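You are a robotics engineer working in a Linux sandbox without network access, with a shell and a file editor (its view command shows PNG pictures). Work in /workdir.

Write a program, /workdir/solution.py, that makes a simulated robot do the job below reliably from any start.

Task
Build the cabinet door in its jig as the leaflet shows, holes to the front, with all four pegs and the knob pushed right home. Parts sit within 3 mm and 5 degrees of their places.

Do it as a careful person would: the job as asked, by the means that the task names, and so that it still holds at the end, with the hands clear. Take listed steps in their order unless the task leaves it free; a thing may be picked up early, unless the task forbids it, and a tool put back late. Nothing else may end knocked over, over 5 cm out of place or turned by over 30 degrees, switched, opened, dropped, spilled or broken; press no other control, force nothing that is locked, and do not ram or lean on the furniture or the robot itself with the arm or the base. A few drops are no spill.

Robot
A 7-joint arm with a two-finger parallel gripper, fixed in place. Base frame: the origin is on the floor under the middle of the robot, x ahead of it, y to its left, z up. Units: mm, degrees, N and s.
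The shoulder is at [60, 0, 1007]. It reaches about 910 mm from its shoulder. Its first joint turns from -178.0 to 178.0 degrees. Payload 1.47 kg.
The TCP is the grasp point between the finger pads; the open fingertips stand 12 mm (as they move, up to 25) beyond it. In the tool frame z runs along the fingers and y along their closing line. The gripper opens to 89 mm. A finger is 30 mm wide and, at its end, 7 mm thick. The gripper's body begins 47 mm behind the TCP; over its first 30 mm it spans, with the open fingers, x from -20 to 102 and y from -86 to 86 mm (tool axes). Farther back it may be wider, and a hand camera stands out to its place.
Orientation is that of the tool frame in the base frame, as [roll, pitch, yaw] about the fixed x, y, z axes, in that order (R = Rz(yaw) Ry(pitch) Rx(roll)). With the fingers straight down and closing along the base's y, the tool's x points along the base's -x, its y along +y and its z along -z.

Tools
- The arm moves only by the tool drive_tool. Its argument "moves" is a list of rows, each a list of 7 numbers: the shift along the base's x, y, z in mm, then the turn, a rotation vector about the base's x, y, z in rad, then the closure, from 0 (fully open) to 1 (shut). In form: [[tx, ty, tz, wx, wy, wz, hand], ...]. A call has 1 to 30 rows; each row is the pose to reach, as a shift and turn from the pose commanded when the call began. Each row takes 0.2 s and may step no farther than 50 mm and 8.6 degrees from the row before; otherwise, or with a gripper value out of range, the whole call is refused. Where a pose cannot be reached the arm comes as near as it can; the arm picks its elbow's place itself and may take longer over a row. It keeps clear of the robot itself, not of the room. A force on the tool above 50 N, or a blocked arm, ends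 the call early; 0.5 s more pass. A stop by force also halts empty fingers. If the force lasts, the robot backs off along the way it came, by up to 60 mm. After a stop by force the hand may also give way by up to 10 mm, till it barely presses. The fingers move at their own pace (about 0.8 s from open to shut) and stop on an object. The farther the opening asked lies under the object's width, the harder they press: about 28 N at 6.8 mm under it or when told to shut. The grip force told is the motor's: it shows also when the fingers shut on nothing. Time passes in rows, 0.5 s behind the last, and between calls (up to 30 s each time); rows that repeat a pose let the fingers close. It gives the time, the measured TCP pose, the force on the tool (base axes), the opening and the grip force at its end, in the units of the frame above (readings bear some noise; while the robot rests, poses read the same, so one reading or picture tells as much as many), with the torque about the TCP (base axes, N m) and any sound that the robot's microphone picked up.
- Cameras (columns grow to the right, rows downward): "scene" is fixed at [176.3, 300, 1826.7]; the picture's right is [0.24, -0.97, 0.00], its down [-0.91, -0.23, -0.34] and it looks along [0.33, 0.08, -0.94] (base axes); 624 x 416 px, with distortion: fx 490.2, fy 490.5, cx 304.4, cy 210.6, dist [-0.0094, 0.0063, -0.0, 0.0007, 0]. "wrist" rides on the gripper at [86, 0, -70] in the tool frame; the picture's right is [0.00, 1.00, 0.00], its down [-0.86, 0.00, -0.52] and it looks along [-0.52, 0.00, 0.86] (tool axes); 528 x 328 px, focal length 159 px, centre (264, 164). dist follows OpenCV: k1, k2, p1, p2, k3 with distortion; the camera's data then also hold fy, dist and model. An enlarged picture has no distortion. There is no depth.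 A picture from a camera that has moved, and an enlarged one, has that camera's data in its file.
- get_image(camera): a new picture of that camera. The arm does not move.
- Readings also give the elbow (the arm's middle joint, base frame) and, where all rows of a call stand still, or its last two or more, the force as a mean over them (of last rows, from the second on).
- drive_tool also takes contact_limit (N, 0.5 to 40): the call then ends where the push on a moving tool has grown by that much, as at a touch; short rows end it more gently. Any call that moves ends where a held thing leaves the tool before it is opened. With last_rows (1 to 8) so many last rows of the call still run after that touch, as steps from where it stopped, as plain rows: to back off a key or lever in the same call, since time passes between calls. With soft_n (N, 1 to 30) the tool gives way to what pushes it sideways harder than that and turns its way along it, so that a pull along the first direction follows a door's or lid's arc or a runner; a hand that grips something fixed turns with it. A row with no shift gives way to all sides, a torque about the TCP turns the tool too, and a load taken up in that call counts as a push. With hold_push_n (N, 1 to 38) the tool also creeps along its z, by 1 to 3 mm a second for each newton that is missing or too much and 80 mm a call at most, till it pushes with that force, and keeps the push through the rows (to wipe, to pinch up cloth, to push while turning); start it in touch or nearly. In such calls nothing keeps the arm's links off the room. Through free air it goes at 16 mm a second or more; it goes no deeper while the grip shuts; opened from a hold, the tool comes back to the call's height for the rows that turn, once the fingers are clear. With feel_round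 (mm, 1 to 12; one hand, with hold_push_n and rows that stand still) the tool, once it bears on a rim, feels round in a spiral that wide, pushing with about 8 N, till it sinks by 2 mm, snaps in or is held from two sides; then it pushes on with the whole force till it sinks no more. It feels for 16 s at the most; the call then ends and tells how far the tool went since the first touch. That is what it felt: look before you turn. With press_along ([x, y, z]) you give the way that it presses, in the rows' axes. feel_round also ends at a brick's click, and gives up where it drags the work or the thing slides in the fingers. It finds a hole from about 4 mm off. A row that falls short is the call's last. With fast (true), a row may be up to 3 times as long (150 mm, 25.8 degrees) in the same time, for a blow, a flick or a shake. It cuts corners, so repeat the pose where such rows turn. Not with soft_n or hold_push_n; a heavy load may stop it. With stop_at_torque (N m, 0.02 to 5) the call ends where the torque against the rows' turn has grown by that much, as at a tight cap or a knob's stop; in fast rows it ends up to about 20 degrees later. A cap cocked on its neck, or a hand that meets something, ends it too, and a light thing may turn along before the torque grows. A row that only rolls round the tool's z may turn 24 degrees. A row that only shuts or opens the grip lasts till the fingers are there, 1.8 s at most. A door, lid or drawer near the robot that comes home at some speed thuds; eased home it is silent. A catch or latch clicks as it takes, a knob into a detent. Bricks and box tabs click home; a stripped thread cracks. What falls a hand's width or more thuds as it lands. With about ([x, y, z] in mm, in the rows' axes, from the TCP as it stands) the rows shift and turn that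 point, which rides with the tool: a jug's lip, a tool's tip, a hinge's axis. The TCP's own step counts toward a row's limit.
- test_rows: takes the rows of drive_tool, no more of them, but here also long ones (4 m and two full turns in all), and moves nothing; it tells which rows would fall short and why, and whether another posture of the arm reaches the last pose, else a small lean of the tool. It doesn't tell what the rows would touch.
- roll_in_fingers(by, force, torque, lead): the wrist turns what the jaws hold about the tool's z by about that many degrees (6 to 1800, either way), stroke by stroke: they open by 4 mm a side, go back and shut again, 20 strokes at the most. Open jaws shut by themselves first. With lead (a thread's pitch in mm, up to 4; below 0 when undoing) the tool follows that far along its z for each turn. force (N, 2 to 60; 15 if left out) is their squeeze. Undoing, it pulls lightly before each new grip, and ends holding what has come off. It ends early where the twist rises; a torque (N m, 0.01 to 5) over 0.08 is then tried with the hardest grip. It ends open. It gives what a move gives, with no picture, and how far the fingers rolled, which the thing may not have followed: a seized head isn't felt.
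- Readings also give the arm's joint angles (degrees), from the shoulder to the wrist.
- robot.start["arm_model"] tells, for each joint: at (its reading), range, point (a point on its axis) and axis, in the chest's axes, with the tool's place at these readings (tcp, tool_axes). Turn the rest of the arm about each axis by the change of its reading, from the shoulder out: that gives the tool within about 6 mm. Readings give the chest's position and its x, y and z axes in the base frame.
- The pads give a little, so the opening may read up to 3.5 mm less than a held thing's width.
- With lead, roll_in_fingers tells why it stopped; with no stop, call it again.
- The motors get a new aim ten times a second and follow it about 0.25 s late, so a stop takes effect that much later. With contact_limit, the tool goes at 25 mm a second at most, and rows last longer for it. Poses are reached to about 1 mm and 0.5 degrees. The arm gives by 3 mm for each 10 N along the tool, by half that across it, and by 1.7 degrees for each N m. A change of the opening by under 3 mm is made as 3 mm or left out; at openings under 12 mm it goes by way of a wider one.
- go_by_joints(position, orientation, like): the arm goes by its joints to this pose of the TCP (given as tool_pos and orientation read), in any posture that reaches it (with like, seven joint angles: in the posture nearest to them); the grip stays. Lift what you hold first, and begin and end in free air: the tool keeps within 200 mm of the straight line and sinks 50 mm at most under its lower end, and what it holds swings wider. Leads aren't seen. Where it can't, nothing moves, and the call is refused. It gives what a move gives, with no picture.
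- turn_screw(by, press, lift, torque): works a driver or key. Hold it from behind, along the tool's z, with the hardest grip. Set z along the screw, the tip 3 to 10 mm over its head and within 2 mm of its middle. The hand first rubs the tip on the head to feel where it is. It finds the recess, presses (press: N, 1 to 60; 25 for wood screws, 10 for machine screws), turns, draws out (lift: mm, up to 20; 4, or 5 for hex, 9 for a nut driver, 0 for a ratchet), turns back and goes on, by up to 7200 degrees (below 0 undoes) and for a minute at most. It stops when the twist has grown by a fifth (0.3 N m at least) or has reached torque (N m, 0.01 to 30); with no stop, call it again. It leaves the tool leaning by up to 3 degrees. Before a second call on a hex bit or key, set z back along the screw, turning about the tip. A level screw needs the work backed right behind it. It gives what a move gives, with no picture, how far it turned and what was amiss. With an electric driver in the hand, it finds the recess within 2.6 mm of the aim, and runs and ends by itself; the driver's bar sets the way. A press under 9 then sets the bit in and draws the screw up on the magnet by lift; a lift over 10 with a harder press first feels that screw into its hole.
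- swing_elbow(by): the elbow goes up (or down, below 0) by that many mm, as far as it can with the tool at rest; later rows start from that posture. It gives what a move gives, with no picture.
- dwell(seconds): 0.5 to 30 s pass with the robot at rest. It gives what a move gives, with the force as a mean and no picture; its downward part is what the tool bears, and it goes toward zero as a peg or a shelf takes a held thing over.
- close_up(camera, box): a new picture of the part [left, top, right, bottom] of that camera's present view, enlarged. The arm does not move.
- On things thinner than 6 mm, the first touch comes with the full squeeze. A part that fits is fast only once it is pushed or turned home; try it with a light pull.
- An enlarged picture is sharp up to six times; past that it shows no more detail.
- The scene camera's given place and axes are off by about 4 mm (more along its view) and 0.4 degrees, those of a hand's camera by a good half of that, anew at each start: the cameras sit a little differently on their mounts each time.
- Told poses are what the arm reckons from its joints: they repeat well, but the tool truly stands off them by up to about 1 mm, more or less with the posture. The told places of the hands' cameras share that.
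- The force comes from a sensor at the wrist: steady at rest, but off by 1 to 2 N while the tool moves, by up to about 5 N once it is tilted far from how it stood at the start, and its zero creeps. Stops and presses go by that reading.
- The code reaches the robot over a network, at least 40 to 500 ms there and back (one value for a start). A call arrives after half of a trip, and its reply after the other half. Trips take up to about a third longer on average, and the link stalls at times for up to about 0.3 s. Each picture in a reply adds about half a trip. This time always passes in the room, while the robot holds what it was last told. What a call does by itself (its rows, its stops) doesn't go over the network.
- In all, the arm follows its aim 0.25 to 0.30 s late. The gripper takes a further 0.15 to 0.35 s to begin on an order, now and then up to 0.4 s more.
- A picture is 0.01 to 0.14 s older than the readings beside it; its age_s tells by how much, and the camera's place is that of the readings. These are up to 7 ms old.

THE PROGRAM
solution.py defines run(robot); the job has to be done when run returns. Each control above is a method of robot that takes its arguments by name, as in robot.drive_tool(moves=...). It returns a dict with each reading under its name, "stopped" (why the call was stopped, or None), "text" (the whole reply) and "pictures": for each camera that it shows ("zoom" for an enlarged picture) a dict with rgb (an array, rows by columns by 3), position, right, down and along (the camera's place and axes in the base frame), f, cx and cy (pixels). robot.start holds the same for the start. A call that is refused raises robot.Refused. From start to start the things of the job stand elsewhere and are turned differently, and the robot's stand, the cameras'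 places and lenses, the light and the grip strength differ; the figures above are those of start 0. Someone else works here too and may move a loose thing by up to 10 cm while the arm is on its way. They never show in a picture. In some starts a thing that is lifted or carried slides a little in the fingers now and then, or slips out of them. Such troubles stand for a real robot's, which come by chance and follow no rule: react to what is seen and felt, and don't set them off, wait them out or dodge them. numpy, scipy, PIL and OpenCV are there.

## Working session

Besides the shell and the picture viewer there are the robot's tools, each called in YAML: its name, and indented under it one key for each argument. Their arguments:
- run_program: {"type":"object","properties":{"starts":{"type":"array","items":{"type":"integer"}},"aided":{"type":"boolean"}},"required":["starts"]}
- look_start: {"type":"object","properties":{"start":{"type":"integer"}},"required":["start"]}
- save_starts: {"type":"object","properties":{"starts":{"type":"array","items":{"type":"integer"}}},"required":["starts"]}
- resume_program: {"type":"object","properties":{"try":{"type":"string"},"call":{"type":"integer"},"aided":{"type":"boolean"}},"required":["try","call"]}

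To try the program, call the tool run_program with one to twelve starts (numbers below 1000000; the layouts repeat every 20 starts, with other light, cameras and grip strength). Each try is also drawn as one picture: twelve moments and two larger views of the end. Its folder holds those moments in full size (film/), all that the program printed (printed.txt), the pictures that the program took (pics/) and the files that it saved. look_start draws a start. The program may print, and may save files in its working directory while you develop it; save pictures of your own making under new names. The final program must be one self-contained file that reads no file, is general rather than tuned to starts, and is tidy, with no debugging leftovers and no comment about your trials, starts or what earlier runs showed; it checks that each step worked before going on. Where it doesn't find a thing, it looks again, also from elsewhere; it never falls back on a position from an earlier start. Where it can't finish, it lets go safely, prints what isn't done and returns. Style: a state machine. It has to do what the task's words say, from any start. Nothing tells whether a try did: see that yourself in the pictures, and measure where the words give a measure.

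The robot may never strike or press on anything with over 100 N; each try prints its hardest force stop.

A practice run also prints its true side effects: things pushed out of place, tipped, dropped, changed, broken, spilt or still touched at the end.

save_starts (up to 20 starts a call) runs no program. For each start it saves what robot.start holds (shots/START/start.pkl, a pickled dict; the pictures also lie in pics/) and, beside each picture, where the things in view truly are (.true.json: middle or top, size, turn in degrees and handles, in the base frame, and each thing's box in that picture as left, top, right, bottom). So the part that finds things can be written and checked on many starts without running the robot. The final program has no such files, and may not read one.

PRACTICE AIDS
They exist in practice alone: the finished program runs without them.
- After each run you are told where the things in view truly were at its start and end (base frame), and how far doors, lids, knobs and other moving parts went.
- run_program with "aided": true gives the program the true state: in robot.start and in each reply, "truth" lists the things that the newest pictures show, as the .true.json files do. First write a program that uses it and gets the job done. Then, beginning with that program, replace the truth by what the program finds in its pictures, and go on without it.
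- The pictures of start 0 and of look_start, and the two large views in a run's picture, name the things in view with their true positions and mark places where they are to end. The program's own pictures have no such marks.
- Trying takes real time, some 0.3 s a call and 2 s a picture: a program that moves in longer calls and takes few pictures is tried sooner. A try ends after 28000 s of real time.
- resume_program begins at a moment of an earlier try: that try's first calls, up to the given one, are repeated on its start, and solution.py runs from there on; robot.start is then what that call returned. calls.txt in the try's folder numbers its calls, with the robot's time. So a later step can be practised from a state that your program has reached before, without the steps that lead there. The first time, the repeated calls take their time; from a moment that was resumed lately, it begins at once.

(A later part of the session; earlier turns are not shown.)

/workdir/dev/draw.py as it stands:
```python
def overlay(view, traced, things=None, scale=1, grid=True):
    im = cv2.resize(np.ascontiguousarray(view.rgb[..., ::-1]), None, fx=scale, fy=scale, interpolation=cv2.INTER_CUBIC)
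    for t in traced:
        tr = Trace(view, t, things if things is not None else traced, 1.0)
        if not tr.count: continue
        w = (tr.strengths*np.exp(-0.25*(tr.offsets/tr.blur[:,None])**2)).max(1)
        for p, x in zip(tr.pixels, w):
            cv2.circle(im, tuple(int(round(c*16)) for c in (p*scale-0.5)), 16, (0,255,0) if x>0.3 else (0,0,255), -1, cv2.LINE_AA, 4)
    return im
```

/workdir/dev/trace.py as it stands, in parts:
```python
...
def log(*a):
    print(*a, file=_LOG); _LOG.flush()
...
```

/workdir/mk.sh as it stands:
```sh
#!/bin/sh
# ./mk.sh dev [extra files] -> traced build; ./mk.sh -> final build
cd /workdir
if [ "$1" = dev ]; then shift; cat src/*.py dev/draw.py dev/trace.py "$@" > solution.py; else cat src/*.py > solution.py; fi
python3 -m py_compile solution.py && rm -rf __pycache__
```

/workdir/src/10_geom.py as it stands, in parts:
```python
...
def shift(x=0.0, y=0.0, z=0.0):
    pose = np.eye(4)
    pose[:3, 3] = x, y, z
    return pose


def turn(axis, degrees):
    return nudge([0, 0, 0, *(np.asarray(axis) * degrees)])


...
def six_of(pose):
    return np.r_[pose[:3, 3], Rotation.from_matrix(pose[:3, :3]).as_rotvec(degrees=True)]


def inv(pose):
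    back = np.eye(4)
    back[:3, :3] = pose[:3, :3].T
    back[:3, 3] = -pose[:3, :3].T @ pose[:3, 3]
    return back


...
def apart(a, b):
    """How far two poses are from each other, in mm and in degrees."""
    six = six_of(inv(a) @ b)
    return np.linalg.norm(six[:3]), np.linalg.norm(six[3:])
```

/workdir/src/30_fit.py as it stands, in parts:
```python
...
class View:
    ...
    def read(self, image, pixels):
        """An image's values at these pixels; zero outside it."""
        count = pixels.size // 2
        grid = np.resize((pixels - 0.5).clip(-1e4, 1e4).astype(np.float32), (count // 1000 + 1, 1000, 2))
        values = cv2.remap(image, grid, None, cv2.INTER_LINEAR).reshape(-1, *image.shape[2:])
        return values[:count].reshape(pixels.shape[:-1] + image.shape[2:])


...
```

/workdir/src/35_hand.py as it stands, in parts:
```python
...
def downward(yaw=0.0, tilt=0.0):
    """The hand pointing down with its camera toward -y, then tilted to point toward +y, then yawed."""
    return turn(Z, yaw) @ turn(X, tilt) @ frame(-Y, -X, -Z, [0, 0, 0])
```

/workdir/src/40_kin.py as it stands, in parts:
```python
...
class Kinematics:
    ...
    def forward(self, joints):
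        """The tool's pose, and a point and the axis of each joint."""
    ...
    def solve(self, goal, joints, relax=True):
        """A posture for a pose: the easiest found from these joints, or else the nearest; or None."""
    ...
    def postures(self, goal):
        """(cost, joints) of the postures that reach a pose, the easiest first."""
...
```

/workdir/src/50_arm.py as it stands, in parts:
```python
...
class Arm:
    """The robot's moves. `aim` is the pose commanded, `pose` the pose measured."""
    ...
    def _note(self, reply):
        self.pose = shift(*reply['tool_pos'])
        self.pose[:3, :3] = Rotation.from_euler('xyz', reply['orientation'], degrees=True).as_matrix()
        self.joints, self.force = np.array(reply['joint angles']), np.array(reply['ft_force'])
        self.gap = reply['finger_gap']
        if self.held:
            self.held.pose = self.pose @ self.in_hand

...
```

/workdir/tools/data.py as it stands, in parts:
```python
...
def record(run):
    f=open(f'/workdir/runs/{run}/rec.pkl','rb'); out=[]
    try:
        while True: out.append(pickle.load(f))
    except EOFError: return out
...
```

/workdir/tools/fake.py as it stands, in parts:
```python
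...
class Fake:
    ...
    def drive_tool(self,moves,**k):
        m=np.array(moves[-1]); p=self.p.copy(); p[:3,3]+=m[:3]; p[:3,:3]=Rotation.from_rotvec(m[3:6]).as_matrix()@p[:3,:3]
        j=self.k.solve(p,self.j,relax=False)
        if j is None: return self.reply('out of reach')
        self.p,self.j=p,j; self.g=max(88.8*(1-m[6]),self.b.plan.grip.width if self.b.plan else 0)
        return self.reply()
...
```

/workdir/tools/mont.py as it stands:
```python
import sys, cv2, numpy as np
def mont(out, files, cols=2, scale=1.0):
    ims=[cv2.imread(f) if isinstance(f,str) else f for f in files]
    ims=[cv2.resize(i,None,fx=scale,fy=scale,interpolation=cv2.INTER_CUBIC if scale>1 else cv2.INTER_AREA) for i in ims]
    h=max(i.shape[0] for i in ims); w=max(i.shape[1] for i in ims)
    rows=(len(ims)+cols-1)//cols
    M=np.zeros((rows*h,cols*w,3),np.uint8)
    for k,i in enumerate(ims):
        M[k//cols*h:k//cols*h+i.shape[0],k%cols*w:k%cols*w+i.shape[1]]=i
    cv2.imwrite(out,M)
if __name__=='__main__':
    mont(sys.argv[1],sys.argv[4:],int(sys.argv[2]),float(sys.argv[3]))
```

```bash
cd /workdir && cat src/65_plan.py src/70_build.py; cat dev/trace.py; cat tools/lg.sh
```

```text
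# ---------------------------------------------------------------------------
# Planning: which part to take, in which grip, and where to put it
# ---------------------------------------------------------------------------

HOVER = 60.0        # how far behind a grip the hand stops to look
STAND_OFF = 7.0     # how far before an opening a part is lined up
SPARE_PLACES = list(itertools.product((0, -30, 30, -100, 100), (-110, -95, -125, -80, -140, -155)))   # before the jig


@dataclass(eq=False)
class Berth:
    """A place for a part, and the way into it, in the axes of the thing that takes it."""

    host: Thing
    seat: np.ndarray
    way: np.ndarray
    mouth: float            # how far from the seat the part has to enter
    lead: np.ndarray        # from where it is brought before the mouth
    final: bool = False     # it is the part's place in the door

    def pose(self, out=0.0):
        return self.host.pose @ shift(*(-out * self.way)) @ self.seat

    @property
    def porch(self):
        return self.host.pose @ shift(*(self.lead - (self.mouth + STAND_OFF) * self.way)) @ self.seat

    def proud(self, part):
        """How far a part is from being right in."""
        return (self.seat[:3, 3] - apply(inv(self.host.pose), part.place)) @ self.way


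@dataclass(eq=False)
class Plan:
    part: Thing
    start: np.ndarray       # the part's pose, among those that its symmetry allows
    grip: Grip
    berth: Berth = None
    gap: float = 0.0        # the opening with which the hand comes to the part

    def pick(self):
        return self.start @ self.grip.pose

    @property
    def hover(self):
        return self.pick @ shift(z=-HOVER)


def slant_cost(tool):
    """A hand is best that closes level and points down, or else away from the robot."""
    return 20 * (1 + tool[2, 2]) + 60 * abs(tool[2, 1]) + 20 * max(0, -tool[:2, 2] @ unit(tool[:2, 3]))


def turning_cost(a, b):
    return 2 * (3 - np.sum(a[:3, :3] * b[:3, :3]))


def cheapest(options, surcharge):
    """Of (cost, option) pairs, the one that costs least with its surcharge, or (inf, None)."""
    best = (np.inf, None)
    for cost, option in sorted(options, key=lambda entry: entry[0]):
        if cost >= best[0]:
            break
        cost += surcharge(option)
        if cost < best[0]:
            best = (cost, option)
    return best


class Planner:
    """Plans the next move of one of the leaflet's steps."""

    def __init__(self, arm, bench, step):
        self.arm, self.bench, self.step, self.kind = arm, bench, step, step.kind
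        self.strains = {}
        door = joined(bench.door, bench.jig.pose) if bench.door else copy.copy(bench.jig)
        self.home = Berth(door, step.seat, Y if self.kind.plug else -Z, self.kind.mouth, -50 * Y, final=True)

    def strain(self, pose):
        """What it costs the arm to reach a pose; infinite if it can't."""
        key = (*(pose[:3, :3] * 8).round().ravel(), *(pose[:3, 3] / 12).round())
        if key not in self.strains:
            kinematics, fixed = self.arm.kinematics, [self.bench.bounds, *self.bench.door]
            self.strains[key] = min([max(0.0, cost - 15) / 2 for cost, joints in kinematics.postures(pose)
                                     if Limbs(kinematics, joints).clearance(fixed, 16) > 15], default=np.inf)
        return self.strains[key]

    def opening(self, part, pose, grip):
        """The widest useful opening with which the hand gets to and from a part at a pose, or 0."""
        tool, others = pose @ grip.pose, self.bench.obstacles(but=part)
        if tool[2, 2] > 0.1 or hand_at(tool, grip.width).clearance(others, 1) < 1:
            return 0
        others.append(Thing(part.shape, pose))
        for room in (16, 10, 5):
            gap = max(grip.width + room, 13)
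            if all(hand_at(tool @ shift(z=-back), gap).clearance(others, 1) >= 1 for back in (0, 12, 30, HOVER)):
                return gap
        return 0

    def placing_cost(self, part, grip, berth, short=0.0):
        """What it costs to bring a part to within `short` mm of its seat; infinite if the hand can't."""
        if not self.opening(part, berth.pose(short), grip):
            return np.inf
        return max(self.strain(pose @ grip.pose) for pose in (berth.porch, berth.pose(berth.mouth + STAND_OFF + 8)))

    def perches(self, part):
        """Groups of berths where a part can be set down for a new grip, the best first."""
        bench, shape, others = self.bench, part.shape, self.bench.things(but=part)
        yield [Berth(copy.copy(rack), inv(rack.pose) @ slot @ yaw, -Z, 0 if shape is PEG else 28, 20 * Z)
               for rack, slot in bench.racked.get(shape, []) for yaw in turns(Z, 2)
               if Thing(shape, slot).clearance([thing for thing in others if thing is not rack], 5) >= 5]
        for attitudes in self.kind.perches:
            berths = []
            for attitude in attitudes:
                seats = [shift(x, y) @ resting(shape, attitude) for x, y in SPARE_PLACES]
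                rooms = np.array([Thing(shape, bench.jig.pose @ seat).clearance(others, 45) for seat in seats])
                berths += [Berth(copy.copy(bench.jig), seats[k], -Z, 0, 20 * Z)
                           for k in np.argsort(-rooms, kind='stable')[:2] if rooms[k] > 6]
            yield berths

    def _best(self, parts, grips, berths):
        """The cheapest plan that takes one of the parts to one of the berths, or None."""
        @functools.lru_cache(maxsize=None)
        def placing(part, grip):
            return cheapest([(slant_cost(berth.pose() @ grip.pose), berth) for berth in berths],
                            lambda berth: self.placing_cost(part, grip, berth))

        def surcharge(plan):
            plan.gap = self.opening(plan.part, plan.start, plan.grip)
            if not plan.gap:
                return np.inf
            cost, plan.berth = placing(plan.part, plan.grip)
            if plan.berth:
                cost += turning_cost(plan.start, plan.berth.pose()) + 2 * (plan.grip.width + 16 - plan.gap)
                cost += max(self.strain(plan.hover), self.strain(plan.pick))
            return cost

        grips = [grip for grip in grips if any(berth.seat[2] @ grip.pose[:, 2] < 0.1 for berth in berths)]
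        plans = [Plan(part, part.pose @ symmetry, grip)
                 for part in parts for symmetry in self.kind.symmetries for grip in grips]
        options = [(plan.grip.cost + slant_cost(plan.pick) + turning_cost(plan.pick, self.arm.pose), plan)
                   for plan in plans if plan.pick[2, 2] < 0.1]
        return cheapest(options, surcharge)[1]

    def plan(self):
        """Take a part straight to the door if a grip allows it, else to where it can be gripped anew."""
        parts = self.bench.stock(self.kind)
        if plan := self._best(parts, self.kind.grips, [self.home]):
            return plan
        for part in parts:
            for berths in self.perches(part):
                if plan := self._best([part], self.kind.handles, berths):
                    return plan
        raise Trouble(f'there is no way to grip the {self.step.name}')

    def plan_set_down(self):
        """Put the part in the hand where it can be gripped anew."""
        arm = self.arm
        grips = [Grip(symmetry @ inv(arm.in_hand), arm.gap) for symmetry in self.kind.symmetries]
        for berths in self.perches(arm.held):
            options = [(slant_cost(berth.pose() @ grip.pose), Plan(arm.held, arm.pose @ inv(grip.pose), grip, berth))
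                       for grip in grips for berth in berths]
            if plan := cheapest(options, lambda plan: self.placing_cost(plan.part, plan.grip, plan.berth, 4))[1]:
                return plan
        raise Trouble(f'there is nowhere to put the {self.step.name}')


# ---------------------------------------------------------------------------
# The job, as a state machine: each state returns the next one
# ---------------------------------------------------------------------------

class Builder:
    ROUNDS = 10     # how often one step may be taken up anew

    def __init__(self, robot):
        self.arm = Arm(robot)
        self.eyes = Eyes(robot, self.arm)
        self.steps = leaflet()
        self.bench = self.step = self.planner = self.plan = None
        self.rounds = 0

    def run(self):
        state = self.find_jig
        while state:
            try:
                state = state()
            except Trouble as trouble:
                print(f'{state.__name__}: {trouble}')
                self.rounds += 1
                state = self.recover if self.rounds < self.ROUNDS else self.give_up

    def go(self, pose):
        self.arm.travel(pose, self.bench.obstacles(but=self.arm.held))

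    def stand_at(self, station):
        """Go to a pose on the jig, or as near to it as the arm reaches with ease."""
        pose = self.bench.jig.pose @ station
        for _ in range(12):
            if any(strain < 45 for strain, _ in self.arm.kinematics.postures(pose)):
                break
            pose = shift(*(25 * np.sign(450 - np.linalg.norm(pose[:2, 3])) * unit(pose[:2, 3]))) @ pose
        self.go(pose)

    # -- Finding things --

    def find_jig(self):
        arm, eyes = self.arm, self.eyes
        scene = eyes.whole['scene'].pose
        bearing = heading(scene[:3, 3] + scene[:3, 2] * (BENCH_TOP - scene[2, 3]) / scene[2, 2])
        for aside in (0, -40, 40, -80, 80):
            area = patch(turn(Z, bearing + aside - 90) @ shift(0, 560, BENCH_TOP), span(1100), span(700))
            unknown = Thing(Shape([box(span(1100), span(700), [0, 270])]), area.pose)
            arm.travel(area.pose @ shift(0, -20, 330) @ downward(180, -20), [unknown])
            view = eyes.look('wrist', area.corners)
            view.mount.grey = np.array([np.percentile(view.tints[..., 0], 30), np.median(view.tints[..., 1])])
            for jig in search([view], JIG, [UPRIGHT], area, []):
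                self.bench = Bench(jig, self.steps)
                return self.calibrate
        raise Trouble('the jig was not found')

    def calibrate(self):
        """Measure the jig, and with it how the wrist camera sits."""
        jig, views = self.bench.jig, []
        jig.pose = shift(*jig.place[:2], BENCH_TOP) @ turn(Z, heading(jig.pose[:3, 0]))
        for station in (shift(0, -50, 170) @ downward(180, -25), shift(0, -20, 150) @ downward(180),
                        shift(-20, 0, 170) @ downward(-90)):
            self.stand_at(station)
            views += [self.eyes.look('wrist', apply(jig.pose, box_corners(span(170, x), [-40, 45], [0, 80])))
                      for x in (-85, 85)]
        self.arm.drive(shift(z=100) @ self.arm.aim)
        doubts = {jig: doubt([3, 3, 0.7], [0, 0, 0.6]), views[0].mount: doubt([2, 2, 3], 0.3)}
        if measure(views, [jig], [], doubts, 10).support < SEEN:
            raise Trouble('the jig could not be measured')
        self.bench = Bench(jig, self.steps)
        return self.survey

    def survey(self):
        bench = self.bench
        self.stand_at(shift(40, -120, 300) @ downward(180, -25))
        views = [self.eyes.look('wrist', apply(bench.jig.pose, box_corners(span(460, x), [-230, 70], [0])))
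                 for x in (-230, 60, 350)]
        if not bench.find_fixtures(views):
            raise Trouble('the racks were not found')
        bench.take_stock(views)
        self.stand_at(shift(330, -140, 300) @ downward(-90))
        view = self.eyes.look('scene', apply(bench.jig.pose, box_corners([-280, 170], [-100, 45], [0, 100])))
        measure([view], bench.things(), bench.things(), {view.mount: doubt([3, 3, 6], 0.35)}, 22)
        return self.choose

    def look_around(self):
        bench, kind = self.bench, self.step.kind
        for station in (shift(0, -120, 310) @ downward(180, -25), shift(-200, -130, 280) @ downward(-75),
                        shift(0, -170, 250) @ downward(0, 0), shift(300, -130, 280) @ downward(75)):
            self.stand_at(station)
            views = [self.eyes.look('wrist', apply(bench.jig.pose, box_corners(span(360, x), [-230, 100], [0])))
                     for x in (-230, 30, 290)]
            self.eyes.look('scene', apply(bench.jig.pose, box_corners([-300, 400], [-200, 100], [0])))
            bench.take_stock(views)
            if bench.missing(kind):
                bench.add(kind, search(views, kind.shape, kind.rests, bench.top, bench.things()), views)
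        if bench.stock(kind):
            return self.choose
        return self.give_up

    # -- One step of the leaflet --

    def choose(self):
        step = next((step for step in self.steps if not step.part), None)
        self.rounds = self.rounds + 1 if step is self.step else 0
        self.step = step
        if not step:
            return self.inspect
        if self.rounds >= self.ROUNDS:
            return self.give_up
        self.planner = Planner(self.arm, self.bench, step)
        return self.approach if self.bench.stock(step.kind) else self.look_around

    def approach(self):
        """Hover before the part and make sure of where it lies."""
        self.plan = self.planner.plan()
        for _ in range(3):
            self.go(self.plan.hover)
            view = self.eyes.look('wrist', self.plan.part.corners, 12)
            if not self.bench.confirm([view], self.step.kind, self.plan.part):
                return self.look_around
            self.plan = self.planner.plan()
            distance, angle = apart(self.arm.aim, self.plan.hover)
            if distance < 25 and angle < 16:
                return self.grasp
        raise Trouble(f'the {self.step.name} could not be measured')

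    def grasp(self):
        arm, plan = self.arm, self.plan
        arm.set_gap(plan.gap)
        arm.drive(plan.hover)
        if not arm.drive(plan.pick, limit=8):
            raise Trouble('the fingers met something')
        arm.set_gap(0)
        if abs(arm.gap - plan.grip.width) > 2.5:
            raise Trouble(f'the fingers did not close on the {self.step.name} as they should')
        arm.held, arm.in_hand = plan.part, inv(plan.grip.pose)
        arm.drive(shift(z=35) @ arm.aim, 10)
        return self.carry

    def carry(self):
        """Bring the part before its berth, and see how it has kept its place in the fingers."""
        arm, berth = self.arm, self.plan.berth
        self.go(berth.porch @ inv(arm.in_hand))
        self.sight_held(4)
        grip = Grip(inv(arm.in_hand), arm.gap)
        if berth.final and self.planner.placing_cost(arm.held, grip, berth, short=5) == np.inf:
            raise Trouble(f'the {self.step.name} has slid too far in the fingers')
        return self.fit

    def fit(self):
        arm, berth = self.arm, self.plan.berth
        across = np.cross(berth.way, X)
        for attempt, offset in enumerate([0 * X, 1.5 * across, -1.5 * across, 1.5 * X, -1.5 * X]):
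            self.align()
            offset = shift(*(berth.host.pose[:3, :3] @ offset))
            before = offset @ berth.pose(berth.mouth + STAND_OFF) @ inv(arm.in_hand)
            arm.drive(before)
            if self.push(lambda out: offset @ berth.pose(out) @ inv(arm.in_hand), 15 + 2 * attempt):
                return self.release
            arm.drive(before, 8)
        raise Trouble(f'the {self.step.name} does not go in')

    def release(self):
        arm, part, berth = self.arm, self.plan.part, self.plan.berth
        gap = self.planner.opening(part, berth.pose(3), Grip(inv(arm.in_hand), arm.gap))
        arm.held = None
        arm.set_gap(gap or arm.gap + 8)
        part.pose = berth.pose()
        arm.drive(arm.aim @ shift(z=-HOVER), 15)
        if berth.final:
            return self.check
        if berth.host.shape is JIG:
            part.pose = self.bench.settled(self.step.kind, part.pose)
        return self.choose

    def check(self):
        """See that the part is right home, and press it if it is not."""
        part, berth = self.plan.part, self.plan.berth
        for force in (18, 26, 34, None):
            unsure = doubt(0.4 + 3 * np.abs(berth.way), 0.3)
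            if self.sight(part, unsure, 12) < 0.3:
                raise Trouble(f'the {self.step.name} is not in its place')
            if berth.proud(part) < (0.9 if self.step.kind.plug else 2):
                self.bench.loose.remove(part)
                self.step.part, part.pose = part, self.bench.jig.pose @ self.step.seat
                return self.choose
            if force:
                self.press(force)
        raise Trouble(f'the {self.step.name} does not go right home')

    # -- The ends --

    def inspect(self):
        self.stand_at(shift(0, -140, 200) @ downward(0, 25))
        self.eyes.look('wrist', np.vstack([part.corners for part in self.bench.door]), 15)
        return None

    def recover(self):
        """Get clear after a trouble, and go on from what is known."""
        arm, bench = self.arm, self.bench
        if not self.step:
            return self.find_jig
        if arm.held and arm.gap < 2.5:
            bench.loose.remove(arm.held)
            arm.held = None
        if arm.held:
            self.plan = self.planner.plan_set_down()
            arm.in_hand = inv(self.plan.grip.pose)
            return self.carry
        if arm.closure == 1:
            arm.set_gap(arm.gap + 13)
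        if arm.clearance(arm.aim, bench.obstacles(), arm.ROOM) < arm.ROOM:
            arm.drive(arm.aim @ shift(z=-HOVER), limit=20)
        return self.look_around if bench.missing(self.step.kind) else self.choose

    def give_up(self):
        print('Not done:', ', '.join(step.name for step in self.steps if not step.part))

    # -- Means --

    def sight(self, part, unsure, reach):
        """Measure a part together with the host of its berth; return the share of its edges that was found."""
        bench, berth = self.bench, self.plan.berth
        depths = apply(inv(berth.host.pose), part.corners) @ berth.way
        views = [self.eyes.look('scene', part.corners, 35), self.eyes.look('wrist', part.corners, 20)]
        if np.ptp(depths) > 100:
            views.append(self.eyes.look('wrist', part.corners[depths > depths.max() - 10], 30))
        scene = views[0]
        scene.mount = copy.copy(scene.mount)
        doubts = {part: unsure, berth.host: doubt([0.9, 0.7, 0.6], [0.5, 0.05, 0.15], shift(z=60)),
                  scene.mount: doubt(1.2, 0.1, inv(scene.pose) @ part.pose)}
        others = [thing for thing in bench.things() if thing not in bench.door and thing.shape is not berth.host.shape]
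        return measure(views, [part, berth.host], others + [berth.host], doubts, reach).share

    def sight_held(self, spread):
        """Measure the part in the hand, which may have slid by about `spread` mm and degrees; tell how far it did."""
        arm, part = self.arm, self.arm.held
        expected = arm.pose @ arm.in_hand
        for scale in (spread, 2.5 * spread):
            part.pose = expected
            unsure = doubt([scale, 0.5, scale], [0.3, scale, 0.3], inv(arm.in_hand) @ shift(z=15))
            if self.sight(part, unsure, scale * (2.5 + part.shape.radius / 60)) > 0.35:
                arm.in_hand = inv(arm.pose) @ part.pose
                return np.abs(part.corners - apply(expected, part.shape.corners)).max()
        raise Trouble(f'the {self.step.name} is not seen in the fingers')

    def align(self):
        arm, berth = self.arm, self.plan.berth
        for _ in range(3):
            arrived = arm.drive(berth.pose(berth.mouth + STAND_OFF) @ inv(arm.in_hand), limit=6)
            if self.sight_held(2) < 1.2 and arrived:
                break

    def push(self, tool_at, force):
        """Push the part in the hand into its berth; tell whether it went in."""
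        arm, part, berth = self.arm, self.plan.part, self.plan.berth
        arm.drive(tool_at(-3 if berth.mouth else -0.5), limit=6)
        if berth.final and self.step.kind.plug:
            give = DOOR_GIVE * (berth.seat[2, 3] - 70)
            arm.drive(tool_at(-give - force), pace=2, limit=force)
            return berth.proud(part) + give < berth.mouth - 4.5
        if berth.proud(part) > 2 and berth.mouth:
            arm.drive(tool_at(-10), pace=2, limit=force)
        if berth.proud(part) > 2.5:
            self.sight_held(3)
        return berth.proud(part) < (2.5 if berth.mouth else 5)

    def press(self, force):
        """Press a part home with the shut fingers."""
        arm, berth, head = self.arm, self.plan.berth, self.step.kind.head.pose
        before = berth.pose(berth.proud(self.plan.part) + 8) @ head
        arm.set_gap(0)
        self.go(before @ shift(z=-HOVER))
        arm.drive(before, limit=6)
        arm.drive(berth.pose(-force - 10) @ head, pace=2, limit=force)
        arm.drive(before, 5)
        arm.drive(before @ shift(z=-HOVER), 15)
        arm.set_gap(30)


def run(robot):
    Builder(robot).run()


# ======================= dev tracing (not part of the program) =======================
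import pickle, time, traceback, sys, re
np.set_printoptions(precision=2, suppress=True, linewidth=200)
_REC = open('rec.pkl', 'wb'); _LOG = open('log.txt', 'w'); _B = [None]; _N = [0]; _CALLS = [0]; _TRUTH = [None]; _PICS = []
NAMES = {id(v): k for k, v in list(globals().items()) if isinstance(v, Shape)}
def log(*a):
    print(*a, file=_LOG); _LOG.flush()
def _J():
    b = _B[0]
    return b.bench.jig.pose if b and b.bench else np.eye(4)
def _name(t):
    return NAMES.get(id(getattr(t, 'shape', None)), 'door')
def _truth(r):
    if r.get('truth'):
        J = _J(); old = _TRUTH[0] or set()
        now = {'%s %s y%.0f t%.0f' % (t['name'], apply(inv(J), t['centre']).round(1), (t['yaw'] - heading(J[:3, 0]) + 180) % 360 - 180, t.get('tilt', -1)) for t in r['truth'] if 'centre' in t}
        for s in sorted(now - old): log('      TRUE', s)
        _TRUTH[0] = old | now
_call = Arm.call
def call(self, control, **a):
    _CALLS[0] += 1
    r = _call(self, control, **a)
    J = _J()
    pickle.dump((control, a, r), _REC); _REC.flush()
    if 'tool_pos' in r and control not in ('close_up', 'get_image'):
        extra = ''
        if control == 'drive_tool':
            m = np.array(a['moves'][-1]); extra = 'n%d %s r%.1f %s' % (len(a['moves']), m[:3] @ J[:3, :3], np.degrees(np.linalg.norm(m[3:6])), {k: v for k, v in a.items() if k != 'moves'} or '')
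        known = ('time', 'tool_pos', 'orientation', 'ft_force', 'moment', 'finger_gap', 'gripper_force', 'joint angles', 'elbow', 'chest', 'mean', 'joints allow')
        text = ' / '.join(l for l in r['text'].splitlines() if not l.startswith(known))
        text = re.sub('the force on the tool changed by as much as was asked[^/]*', 'touch ', text)
        log('   #%d t%.0f' % (_CALLS[0], r['time']), control[:5], extra, '->', apply(inv(J), r['tool_pos']).round(1), 'F', (np.array(r['ft_force']) @ J[:3, :3]).round(1), 'gap', r['finger_gap'], text[:260])
    _truth(r)
    return r
Arm.call = call
_measure = measure
def measure(views, traced, things, doubts, reach, **kw):
    before = {u: u.pose for u in doubts}
    f = _measure(views, traced, things, doubts, reach, **kw)
    stack = [fr.name for fr in traceback.extract_stack()]
    if {'search', 'take_stock', 'evidence'} & set(stack): return f
    _N[0] += 1; J = _J(); out = []
    for u, p in before.items():
        if isinstance(u, Mount):
            v = next(v for v in views if v.mount is u); c = traced[0].place
            out.append('cam %s' % ((apply(v.pose @ inv(v.told @ p), c) - c) @ J[:3, :3]))
        else:
            out.append('%s at %s d %s %s' % (_name(u), apply(inv(J), u.place).round(1), (u.place - p[:3, 3]) @ J[:3, :3], six_of(u.pose @ inv(p))[3:] @ J[:3, :3]))
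    log('  M%03d %s sup %.2f sh %.2f n %d' % (_N[0], stack[-3], f.support, f.share, f.count), ' | '.join(out))
    ims = [overlay(v, traced, things) for v in views[:4]]
    h = max(i.shape[0] for i in ims)
    cv2.imwrite('m%03d.jpg' % _N[0], np.hstack([np.pad(i, ((0, h - i.shape[0]), (0, 0), (0, 0))) for i in ims]), [1, 92])
    return f
_init = Builder.__init__
def init(self, robot):
    _init(self, robot); _B[0] = self; pickle.dump(robot.start, _REC)
Builder.__init__ = init
def _wrap(name):
    f = getattr(Builder, name)
    @functools.wraps(f)
    def g(self, *a, **k):
        log('==', name, self.step.name if self.step else '', 'cpu %.0f' % time.process_time())
        try: return f(self, *a, **k)
        except Trouble as t:
            log('!! TROUBLE', t); raise
        except Exception:
            log('!! CRASH', traceback.format_exc()); raise
    setattr(Builder, name, g)
for _n in 'find_jig calibrate survey approach grasp fit press check inspect recover finish give_up look_around carry release drag'.split():
    if hasattr(Builder, _n): _wrap(_n)
#!/bin/sh
# lg.sh run from to : log lines between calls
grep -v TRUE /workdir/runs/$1/log.txt | awk -v a=$2 -v b=$3 '/^   #/{n=substr($1,2)+0} n>=a && n<=b' | sed "s/'contact_limit': /L/; s/ r0.0//; s/drive //; s/  */ /g; s/\[ /[/g; s/ \]/]/g; s/stopped in row/row/" | cut -c1-${4:-200}
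```

```bash
cd /workdir && ls runs | tail -8; cat tools/data.py; cat > /tmp/j.py <<'E'
exec(open('/workdir/tools/data.py').read())
import sys
np.set_printoptions(precision=0,suppress=True,linewidth=200)
for run in sys.argv[1:]:
    st,calls=record(run)
    K=Kinematics(st)
    print(run, K.low,K.high)
    prev=np.array(st['joint angles'])
    for i,(c,a,r) in enumerate(calls):
        if 'joint angles' not in r: continue
        j=np.array(r['joint angles'])
        if c=='go_by_joints':
            print(i,'from',prev,'like',np.array(a['like']),'got',j)
        prev=j
E
python3 /tmp/j.py 014_start1 | head -70
```

```text
013_start0
013_start1
013_start12
013_start6
014_start0
014_start1
014_start12
014_start6
import pickle, glob, sys, time
sys.path.insert(0,'/workdir/tools')
from mont import mont
for f in sorted(glob.glob('/workdir/src/*.py'))+['/workdir/dev/draw.py']:
    exec(compile(open(f).read(),f,'exec'))
np.set_printoptions(precision=2,suppress=True,linewidth=160)
def load(s,run='006'):
    return pickle.load(open(f'/workdir/runs/{run}_start{s}/log.pkl','rb'))
STARTS=[1,6,7,8,10,12,14,17]
import json
def pics(run):
    out=[]
    for f in sorted(glob.glob(f'/workdir/runs/{run}/pics/*_zoom.json')):
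        j=json.load(open(f)); j['rgb']=cv2.imread(f[:-4]+'png')[...,::-1]; out.append(j)
    return out
def record(run):
    f=open(f'/workdir/runs/{run}/rec.pkl','rb'); out=[]
    try:
        while True: out.append(pickle.load(f))
    except EOFError: return out
class EndOfRecord(BaseException): pass
class Replay:
    class Refused(Exception): pass
    def __init__(self,run):
        r=record(run); self.start=r[0]; self.calls=r[1:]; self.k=0
    def __getattr__(self,name):
        def f(**a):
            if self.k>=len(self.calls): raise EndOfRecord()
            c,_,reply=self.calls[self.k]; self.k+=1
            assert c==name,(self.k,c,name)
            return reply
        return fTraceback (most recent call last):
  File "/tmp/j.py", line 5, in <module>
    st,calls=record(run)
    ^^^^^^^^
ValueError: too many values to unpack (expected 2)
```

```bash
cd /workdir && grep -n -B12 -A12 "left the tool" runs/014_start6/log.txt | cut -c1-220 | head -80; grep "TRUE.*peg" runs/014_start6/log.txt | tail -20
```

```text
47-      TRUE square peg [ 321.2 -136.7   25.8] y0 t90
48-      TRUE wooden knob [ 397.1 -166.5   10.8] y-131 t73
49-   #17 t41 go_by  -> [ 330.5 -140.   300.6] F [ 0.   0.  -0.2] gap 88.9 
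50-  M002 g sup 0.67 sh 0.64 n 1117 cam [ 7.89 -8.72 -1.39]
51-== approach hinge stile cpu 18
52-   #19 t44 go_by  -> [  3.8 -75.1 107.9] F [ 0.3 -0.1 -0.2] gap 88.9 
53-  M003 confirm sup 0.77 sh 0.89 n 108 HINGE_STILE at [  4.9 -75.5  23.1] d [ 0.62 -0.3   0.42] [ 0.01 -0.03 -0.07]
54-== grasp hinge stile cpu 19
55-   #21 t47 drive n1 [0. 0. 0.] r0.0  -> [  3.8 -75.1 108. ] F [ 0.3  0.  -0.1] gap 35.1 
56-   #22 t48 drive n1 [ 0.58 -0.31  0.42] r0.1  -> [  4.6 -75.8 108. ] F [ 0.2  0.1 -0.2] gap 35.1 
57-   #23 t52 drive n3 [  0.04   0.02 -60.  ] r0.0 {'contact_limit': 8.0} -> [  5.1 -75.9  48.1] F [ 0.1  0.  -0.1] gap 35.1 
58-   #24 t53 drive n1 [0. 0. 0.] r0.0  -> [  5.  -75.7  48.5] F [-0.1 -0.5  0.5] gap 18.7 
59:   #25 t55 drive n4 [ 0.  0. 35.] r0.0  -> [  4.8 -75.8  84. ] F [-0.1 -0.  -0.6] gap 0.0 stopped in row 4: the held thing left the tool; the commanded pose is now the measured one
60-      TRUE hinge stile [  3.9 -74.4  21.8] y2 t90
61:!! TROUBLE stopped in row 4: the held thing left the tool; the commanded pose is now the measured one
62-== recover hinge stile cpu 19
63-   #26 t56 drive n1 [0. 0. 0.] r0.0  -> [  4.7 -75.6  83.8] F [-0.1 -0.1 -0.3] gap 12.9 
64-== look_around hinge stile cpu 19
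65-   #27 t60 go_by  -> [   0.  -120.1  310. ] F [ 0.  -0.3 -0.2] gap 12.9 
66-   #32 t66 go_by  -> [-200.6 -130.4  279.4] F [ 0.1 -0.2 -0.4] gap 12.9 
67-   #37 t71 go_by  -> [  -0.  -170.3  249.6] F [-0.1 -0.1 -0.2] gap 12.9 
68-   #42 t79 go_by  -> [ 299.9 -130.   279.6] F [-0.1 -0.1 -0.3] gap 12.9 
69-== approach hinge stile cpu 21
70-   #47 t83 go_by  -> [  3.6 -75.3 107.8] F [-0.1 -0.3 -0.4] gap 12.9 
71-  M004 confirm sup 0.77 sh 0.89 n 98 HINGE_STILE at [  4.6 -74.9  22.7] d [1.16 0.09 0.07] [ 0.01 -0.09 -0.04]
72-== grasp hinge stile cpu 21
73-   #49 t85 drive n1 [0. 0. 0.] r0.0  -> [  4.  -74.9 108.1] F [ 0.  -0.3 -0.2] gap 34.7 
      TRUE square peg [ 264.7 -140.    52.8] y-180 t90
      TRUE square peg [ 265.4 -136.5   32.8] y179 t90
      TRUE square peg [ 264.7 -137.2   32.8] y179 t90
      TRUE square peg [ 264.7 -138.6   31.8] y179 t90
      TRUE square peg [ 265.4 -137.9   25.8] y179 t90
      TRUE square peg [ 292.2 -134.8   25.8] y0 t89
      TRUE square peg [ 292.2 -134.8   60.8] y0 t89
      TRUE square peg [ 292.2 -134.8  231.8] y0 t89
      TRUE square peg [-127.6  -84.   240.8] y179 t90
      TRUE square peg [-127.6  -84.    69.8] y179 t90
      TRUE square peg [-127.3  -33.8   69.8] y-180 t90
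      TRUE square peg [-128.7  -33.9   69.8] y-180 t90
      TRUE square peg [-128.8  -19.7   69.8] y179 t90
      TRUE square peg [-128.2  -11.9   69.8] y-180 t90
      TRUE square peg [-128.9  -11.2   69.8] y-180 t90
      TRUE square peg [-128.9  -11.2   69.8] y179 t87
      TRUE square peg [-128.9  -11.2   69.8] y179 t88
      TRUE square peg [-128.2  -10.5   69.8] y-180 t87
      TRUE square peg [-128.2  -10.5   69.8] y-180 t88
      TRUE square peg [-128.9  -11.2  103.8] y-180 t89
```

```bash
cd /workdir && cat > /tmp/j.py <<'E'
exec(open('/workdir/tools/data.py').read())
import sys
np.set_printoptions(precision=0,suppress=True,linewidth=200)
for run in sys.argv[1:]:
    st,*calls=record(run)
    K=Kinematics(st)
    print(run, K.low,K.high)
    prev=np.array(st['joint angles'])
    for i,(c,a,r) in enumerate(calls):
        if 'joint angles' not in r: continue
        j=np.array(r['joint angles'])
        if c=='go_by_joints' and (np.abs(j-np.array(a['like'])).max()>4 or abs(j[6])>150):
            print(i,'from',prev,'like',np.array(a['like']),'got',j)
        if c=='drive_tool' and abs(j[6])>160 and np.abs(j-prev).max()>3:
            P=K.forward(j)[0]; s=K.solve(P,prev,relax=False)
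            print('   drive',i,prev,'->',j,'pred',s)
        prev=j
E
python3 /tmp/j.py 014_start1 014_start6 012_start8| cut -c1-200 | head -90
```

```text
014_start1 [-175. -116. -175.   23. -175.  -95. -175.] [175. 118. 175. 181. 175. 178. 175.]
62 from [ 44.  13.   4.  92.  -1.  75. -87.] like [ 59.   7.   2. 112.  -0.  61. -75.] got [ 51.   7.  10. 112.  -2.  61. -74.]
70 from [ 56.   6.   6. 109.  -1.  65. -74.] like [  32.    5.    1.  102.   -0.   73. -102.] got [  38.    5.   -6.  102.    0.   73. -103.]
87 from [  36.   15.   -3.   90.    1.   76. -102.] like [ 57.  20.   2.  86.  -0.  74. -76.] got [ 53.  20.   7.  86.  -2.  74. -75.]
166 from [  24.   19.    4.   81.   -0.   81. -108.] like [  27.   -4.    0.  143.   -0.   41. -107.] got [  23.   -4.    4.  143.    0.   41. -108.]
173 from [  22.   -1.    5.  144.   -0.   37. -107.] like [  32.    5.    1.  103.   -0.   72. -102.] got [  25.    5.    8.  102.   -1.   72. -102.]
198 from [-21.  18.  14. 117.  29.  34. 103.] like [  56.  -21.   -8.  150.   -9.   26. -171.] got [ 22.  18.  12. 100. -21.  80. -33.]
014_start6 [-175. -116. -175.   23. -175.  -95. -175.] [175. 118. 175. 181. 175. 178. 175.]
18 from [   6.   -5.   -1.  110.   -0.   75. -129.] like [ 48.   1.   2. 137.  -0.  42. -86.] got [ 28.   1.  23. 137.  -1.  42. -85.]
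36 from [ 72.  -7.   6. 116.   1.  71. -72.] like [  91.  -35.  -31.  140.  -18.   72. -154.] got [  89.  -35.  -30.  140.  -17.   72. -155.]
46 from [  9.  -7.   1. 116.  -0.  71.  70.] like [ 47.   1.   3. 137.  -0.  42.  94.] got [ 28.   1.  22. 138.  -1.  42.  95.]
53 from [ 28.   4.  22. 139.  -3.  37.  96.] like [ 47.  -0.   3. 129.   0.  51.  96.] got [ 28.   0.  22. 128.  -0.  52.  96.]
66 from [ 29.  11.  22. 118.  -5.  52.  99.] like [ 80.  -3.   4. 119.   0.  63. 129.] got [ 62.  -3.  22. 119.   1.  63. 128.]
75 from [ 60.  -5.  23. 109.   2.  76. 128.] like [ 63.   1.   3. 115.  -0.  64. 112.] got [ 51.   1.  15. 115.   0.  64. 112.]
125 from [ 72.  24.   3.  89.  -1.  68. 120.] like [ 31.  -0.   3.  80.   0. 101.  80.] got [ 35.  -0.  -1.  80.   0. 100.  80.]
150 from [ 21.  22.   1. 101.  -0.  58.  68.] like [ 56.  -1.   3.  85.   0.  96. 104.] got [ 42.  -1.  16.  84.   0.  96. 104.]
012_start8 [-175. -116. -175.   23. -175.  -95. -175.] [175. 118. 175. 181. 175. 178. 175.]
2 from [ 34. -13.   0. 121.  -1.  53.   5.] like [ 44.  -4.   0. 142.   1.  17.  -2.] got [ 39.  -4.   5. 142.   2.  17.  -2.]
16 from [ 37. -28.   0. 141.   5.  43. -10.] like [   5.    9.    0.   94.   -0.   77. -130.] got [  10.    9.   -5.   94.    1.   77. -130.]
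38 from [ 41.  15.   4. 102.  -1.  63. -90.] like [ 75.   1.   1. 119.  -0.  60. -60.] got [ 70.   1.   6. 119.  -0.  60. -59.]
68 from [ 67.  12.   4.  96.  -1.  72. -63.] like [ 44.   3.   0. 107.  -0.  70. -91.] got [ 49.   3.  -5. 107.   0.  70. -91.]
119 from [  15.   19.    2.   74.   -1.   88. -118.] like [ 51.   4.   0.  94.  -0.  83. -83.] got [ 47.   4.   5.  94.  -0.  83. -83.]
148 from [  20.   40.    0.   41.    0.  100. -115.] like [ 37.   4.   0.  93.  -0.  83. -98.] got [ 31.   4.   6.  93.  -0.  83. -97.]
204 from [ 21.  23.   0.  84.  -9.  97. -19.] like [  48.  -19.   14.  143.   -5.   31. -158.] got [  49.  -19.   13.  143.   -6.   32. -158.]
   drive 220 [  27.    2.   31.  140.  -25.   16. -144.] -> [  32.  -14.   28.  128.    0.   40. -165.] pred [  28.  -15.   31.  128.    2.   40. -166.]
257 from [  1.  -5.  -2. 129.  27.  41. 115.] like [  61.  -18.    2.  144.  -13.   30. -152.] got [  59.  -18.    4.  144.  -13.   30. -152.]
```

```bash
cd /workdir && for s in 0 6 12; do echo == $s; grep -n -B3 "TROUBLE go_by" runs/014_start$s/log.txt | grep -v TRUE | head -8 | cut -c1-330; grep -n -i -B1 "refus" runs/014_start$s/calls.txt | head -6 | cut -c1-400; done; head -c 1500 runs/014_start0/calls.txt; ls dev tools; cat tools/fake.py
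```

```text
== 0
175-== carry right rail cpu 21
176-   #102 t167 drive n5 [  0.   0. 125.] r0.0  -> [-245.2   16.4  294.7] F [ 0.   0.  -0.8] gap 45.2 
178:!! TROUBLE go_by_joints was refused: it found no way there; nothing moved
--
368-== carry lower left peg cpu 39
369-   #237 t394 drive n1 [-0.  0. 25.] r0.0  -> [ 238.  -169.8  100.3] F [-0.2  0.2 -0.3] gap 7.9 
371:!! TROUBLE go_by_joints was refused: it found no way there; nothing moved
--
== 6
320-== carry lower left peg cpu 31
321-   #228 t353 drive n4 [ 0.  0. 85.] r0.0  -> [ 248.  -165.3  162.9] F [ 0.  -0.3 -0.6] gap 8.2 
323:!! TROUBLE go_by_joints was refused: it found no way there; nothing moved
== 12
158-== carry right rail cpu 22
159-   #97 t149 drive n5 [ -0.   0. 125.] r0.0  -> [-245.8   18.1  293.8] F [ 0.7 -0.  -0.6] gap 45.2 
161:!! TROUBLE go_by_joints was refused: it found no way there; nothing moved
--
192-== carry right rail cpu 23
193-   #118 t177 drive n7 [  0.   0. 170.] r0.0  -> [-247.  -142.2  339.5] F [ 0.6  0.1 -0.6] gap 44.9 
195:!! TROUBLE go_by_joints was refused: it found no way there; nothing moved
--
1 3.2 s go_by_joints
2 3.6 s close_up
3 7.6 s go_by_joints
4 8.0 s close_up
5 8.6 s close_up
6 10.9 s go_by_joints
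7 11.3 s close_up
8 12.0 s close_up
9 15.2 s go_by_joints
10 15.7 s close_up
11 16.3 s close_up
12 18.2 s drive_tool
13 21.3 s go_by_joints
14 21.7 s close_up
15 22.4 s close_up
16 23.0 s close_up
17 40.8 s go_by_joints
18 41.3 s close_up
19 44.4 s go_by_joints
20 44.8 s close_up
21 47.0 s drive_tool
22 48.2 s drive_tool
23 51.6 s drive_tool
24 53.3 s drive_tool
25 55.2 s drive_tool
26 57.6 s go_by_joints
27 58.0 s close_up
28 58.7 s close_up
29 62.0 s drive_tool
30 62.5 s close_up
31 63.1 s close_up
32 64.5 s drive_tool
33 64.9 s close_up
34 65.6 s close_up
35 67.2 s drive_tool
36 67.7 s close_up
37 68.3 s close_up
38 69.7 s drive_tool
39 72.7 s drive_tool
40 75.1 s drive_tool
41 76.8 s drive_tool
42 77.2 s close_up
43 77.9 s close_up
44 80.1 s go_by_joints
45 81.4 s drive_tool
46 81.9 s close_up
47 83.3 s drive_tool
48 84.4 s drive_tool
49 87.8 s drive_tool
50 89.4 s drive_tool
51 91.2 s drive_tool
52 92.6 s drive_tool
53 94.0 s go_by_joints
54 94.5 s close_up
55 95.2 s close_up
56 95.9 s close_up
57 99.1 s drive_tool
58 99.5 s close_up
59 100.2 s close_up
60 100.8 s close_up
61 102.3 s drive_tool
62 104.9 s drive_tool
63 106.9 s drive_tool
64 108.9 s drive_tool
65 109.3 s close_up
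66 109.9 s close_up
67 110.5 s close_up
68 112.5 s drive_tool
69 114.9 s go_by_joints
70 117.0 s drive_tool
71 117.5 s close_up
72 118.8 s drive_tool
73 120.0 s drive_tool
74 123.3 sdev:
draw.py
e1.py
e2.py
e3.py
e4.py
explore_lib.py
trace.py

tools:
data.py
ed.py
fake.py
fakeall.sh
lg.sh
mont.py
shapefit.py
test_survey.py
tri.py
# kinematic dry run of planner + travel on the 20 layouts (dev only)
exec(open('/workdir/tools/data.py').read())
NAMES={id(v):k for k,v in list(globals().items()) if isinstance(v,Shape)}
def layout(s):
    T=json.load(open(glob.glob(f'/workdir/shots/{s}/pics/*scene*.true.json')[0]))
    T=T if isinstance(T,list) else T.get('things',T)
    m=[t for t in T if t['name']=='middle rail'][0]; R=turn(Z,m['yaw'])
    J=shift(*(np.array(m['centre'])-apply(R,[-245,-60,89])))@R
    S={'hinge stile':HINGE_STILE,'knob stile':KNOB_STILE,'end rail':END_RAIL,'middle rail':MIDDLE_RAIL,'door panel':PANEL,'square peg':PEG,'wooden knob':KNOB}
    parts=[]
    for t in T:
        if t['name'] in S:
            p=shift(*t['centre'])@turn(Z,t['yaw'])
            if t['name']=='square peg' and abs((inv(J)@p)[1,1])<0.7: p=p@turn(Z,90)
            if t['name']=='wooden knob':
                if s in (6,14,17): p=shift(*t['centre'])@R@turn(Z,{6:108,14:161,17:-13}[s])
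                p=p@(turn(X,-90) if t['tilt']==0 else turn(X,90) if t['tilt']==180 else turn(X,-KNOB_LEAN))
                if t['tilt']: p=shift(z=740)@resting(KNOB,p)
            parts.append(Thing(S[t['name']],p))
    return J,parts
class Fake:
    class Refused(Exception): pass
    def __init__(self,s):
        self.start=pickle.load(open(f'/workdir/shots/{s}/start.pkl','rb')); self.k=Kinematics(self.start)
        self.j=np.array(self.start['joint angles']); self.p=self.k.forward(self.j)[0]; self.g=88.7; self.b=None; self.n=0
    def reply(self,text=''):
        return {'tool_pos':self.p[:3,3],'orientation':Rotation.from_matrix(self.p[:3,:3]).as_euler('xyz',degrees=True),'joint angles':self.j,'ft_force':[0,0,0],'finger_gap':self.g,'stopped':None,'text':text}
    def drive_tool(self,moves,**k):
        m=np.array(moves[-1]); p=self.p.copy(); p[:3,3]+=m[:3]; p[:3,:3]=Rotation.from_rotvec(m[3:6]).as_matrix()@p[:3,:3]
        j=self.k.solve(p,self.j,relax=False)
        if j is None: return self.reply('out of reach')
        self.p,self.j=p,j; self.g=max(88.8*(1-m[6]),self.b.plan.grip.width if self.b.plan else 0)
        return self.reply()
    def go_by_joints(self,position,orientation,like):
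        self.n+=1
        self.p=shift(*position); self.p[:3,:3]=Rotation.from_euler('xyz',orientation,degrees=True).as_matrix(); self.j=np.array(like); return self.reply()
class Dry(Builder):
    def __init__(self,s,steps=None):
        r=Fake(s); r.b=self; self.r=r
        Builder.__init__(self,r); J,parts=layout(s)
        self.bench=b=Bench(Thing(JIG,J),self.steps); b.loose=parts
        b.fixtures.update({RAIL_RACK:Thing(RAIL_RACK,J@shift(-245,-60)),PANEL_RACK:Thing(PANEL_RACK,J@shift(260,-10)),TRAY:Thing(TRAY,J@shift(290,-140))})
        for p in parts:
            if p.shape in (END_RAIL,MIDDLE_RAIL,PANEL): b.racked.setdefault(p.shape,[]).append((b.slots(p.shape)[0],p.pose))
        self.eyes.look=lambda *a:None; b.confirm=lambda *a:True; self.out=[]; b.find_fixtures([])
    def sight(self,*a): return 1
    def grasp(self):
        p=self.plan; J=self.bench.jig.pose; t=inv(J)@p.pick; e=p.berth.seat@p.grip.pose
        d=lambda t:'%d/%d%s'%(np.degrees(np.arccos(np.clip(-t[2,2],-1,1)))+.5,heading(t[:3,2]) if t[2,2]>-.99 else heading(t[:3,0]),'^' if t[2,0]>.1 else 'v' if t[2,0]<-.1 else '')
        self.out.append('%s c%.0f g%d %s>%s%s s%.0f,%.0f'%(NAMES[id(p.part.shape)][:3],p.grip.cost,p.gap-p.grip.width,d(t),d(e),'' if p.berth.final else ' PERCH',self.planner.strain(p.hover),self.planner.strain(p.berth.porch@p.grip.pose)))
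        return Builder.grasp(self)
if __name__=='__main__':
    for s in map(int,sys.argv[1:]):
        t=time.time(); b=Dry(s); b.find_jig=b.choose; b.run()
        print(s,'%.0fs'%(time.time()-t),'swings',b.r.n,' | '.join(b.out))
```

```bash
cd /workdir && cat > dev/e5.py <<'E'

def run(robot):
    arm = Arm(robot); K = arm.kinematics
    np.set_printoptions(precision=0, suppress=True)
    def rows_of(poses):
        return [[*(p[:3,3]-arm.aim[:3,3]).tolist(), *np.radians(six_of(p@inv(arm.aim))[3:]).tolist(), 0.0] for p in poses]
    def follow(poses, js=None, n=30):
        for k in range(0, len(poses), n):
            rows = rows_of(poses[k:k+n])
            t = robot.test_rows(moves=rows)
            r = robot.drive_tool(moves=rows)
            arm._note(r); bad = r['stopped'] or 'out of reach' in r['text']
            arm.aim = arm.pose if bad else poses[k:k+n][-1]
            log('  t%.1f'%r['time'], len(rows), arm.joints, 'plan', js[k:k+n][-1] if js is not None else '', 'err %.1f %.1f'%apart(arm.pose, poses[k:k+n][-1]), '|', t['text'][:300].replace('\n',' / '), '|', r['text'].splitlines()[0][:300] if bad else '')
            if bad: log(r['text']); return False
        return True
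    def to_joints(j, n=30):
        js = np.linspace(arm.joints, j, 200); off = inv(K.forward(arm.joints)[0]) @ arm.aim
        poses, keep, last = [], [], arm.aim
        for k, q in enumerate(js):
            p = K.forward(q)[0]; d, a = apart(last, p)
            if d > 38 or a > 6.3 or k == 199: poses.append(p); keep.append(q); last = p
        return follow(poses, keep, n)
    def raised(j, z=1000):
        p = K.forward(np.array(j, float))[0]
        return K.solve(shift(z=max(0, z-p[2,3]))@p, j, relax=False)
    log('A'); to_joints(raised([-21,18,14,117,29,34,103]))
    log('B'); to_joints(raised([20,-20,0,130,0,50,-30], 1030), 10); to_joints(raised([56,-21,-8,150,-9,26,-171]), 5)
    for rad, tilt, z in ((480,25,980),(620,25,980),(480,0,1000),(620,0,1000),(560,45,980)):
        log('D', rad, tilt)
        base = turn(Z,-40)@shift(0,rad,z)
        p = base@downward(50,tilt)
        ps = K.postures(p); to_joints(ps[0][1])
        log('   mine', [j for _,j in K.postures(base@downward(0,tilt))])
        follow([base@downward(y,tilt) for y in range(45,-41,-5)], None, 2)
E
./mk.sh dev dev/e5.py
```

```text
(no output)
```

run_program:
  starts: [6]

```text
start 6: the program ran to its end; ended at 119 s after 100 calls; force stops 0; side effects: none; picture: runs/015_start6/film.png
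truly, at the start (base frame, mm): hinge stile middle [328.0, 322.0, 762.0], turned -43.0 degrees; knob stile middle [258.0, 271.0, 762.0], turned -58.0 degrees; end rail middle [106.0, 453.0, 829.0], turned -45.0 degrees; middle rail middle [163.0, 509.0, 829.0], turned -45.0 degrees; end rail middle [219.0, 566.0, 829.0], turned 135.0 degrees; door panel middle [530.0, 163.0, 808.0], turned -45.0 degrees; door panel middle [580.0, 212.0, 808.0], turned -45.0 degrees; square peg middle [428.0, 136.0, 766.0], turned -53.0 degrees; square peg middle [452.0, 104.0, 766.0], turned -44.0 degrees; square peg middle [488.0, 75.0, 766.0], turned -44.0 degrees; square peg middle [506.0, 53.0, 766.0], turned -45.0 degrees; wooden knob middle [538.0, -22.0, 751.0], turned -176.0 degrees
truly, at the end (base frame, mm): hinge stile middle [328.0, 322.0, 762.0], turned -43.0 degrees; knob stile middle [258.0, 271.0, 762.0], turned -58.0 degrees; end rail middle [106.0, 453.0, 829.0], turned -45.0 degrees; middle rail middle [163.0, 509.0, 829.0], turned -45.0 degrees; end rail middle [219.0, 566.0, 829.0], turned 135.0 degrees; door panel middle [530.0, 163.0, 808.0], turned -45.0 degrees; door panel middle [580.0, 212.0, 808.0], turned -45.0 degrees; square peg middle [428.0, 136.0, 766.0], turned -53.0 degrees; square peg middle [452.0, 104.0, 766.0], turned -44.0 degrees; square peg middle [488.0, 75.0, 766.0], turned -44.0 degrees; square peg middle [506.0, 53.0, 766.0], turned -45.0 degrees; wooden knob middle [538.0, -22.0, 751.0], turned -176.0 degrees; leaflet middle [784.0, 425.0, 873.0], turned -52.0 degrees
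```

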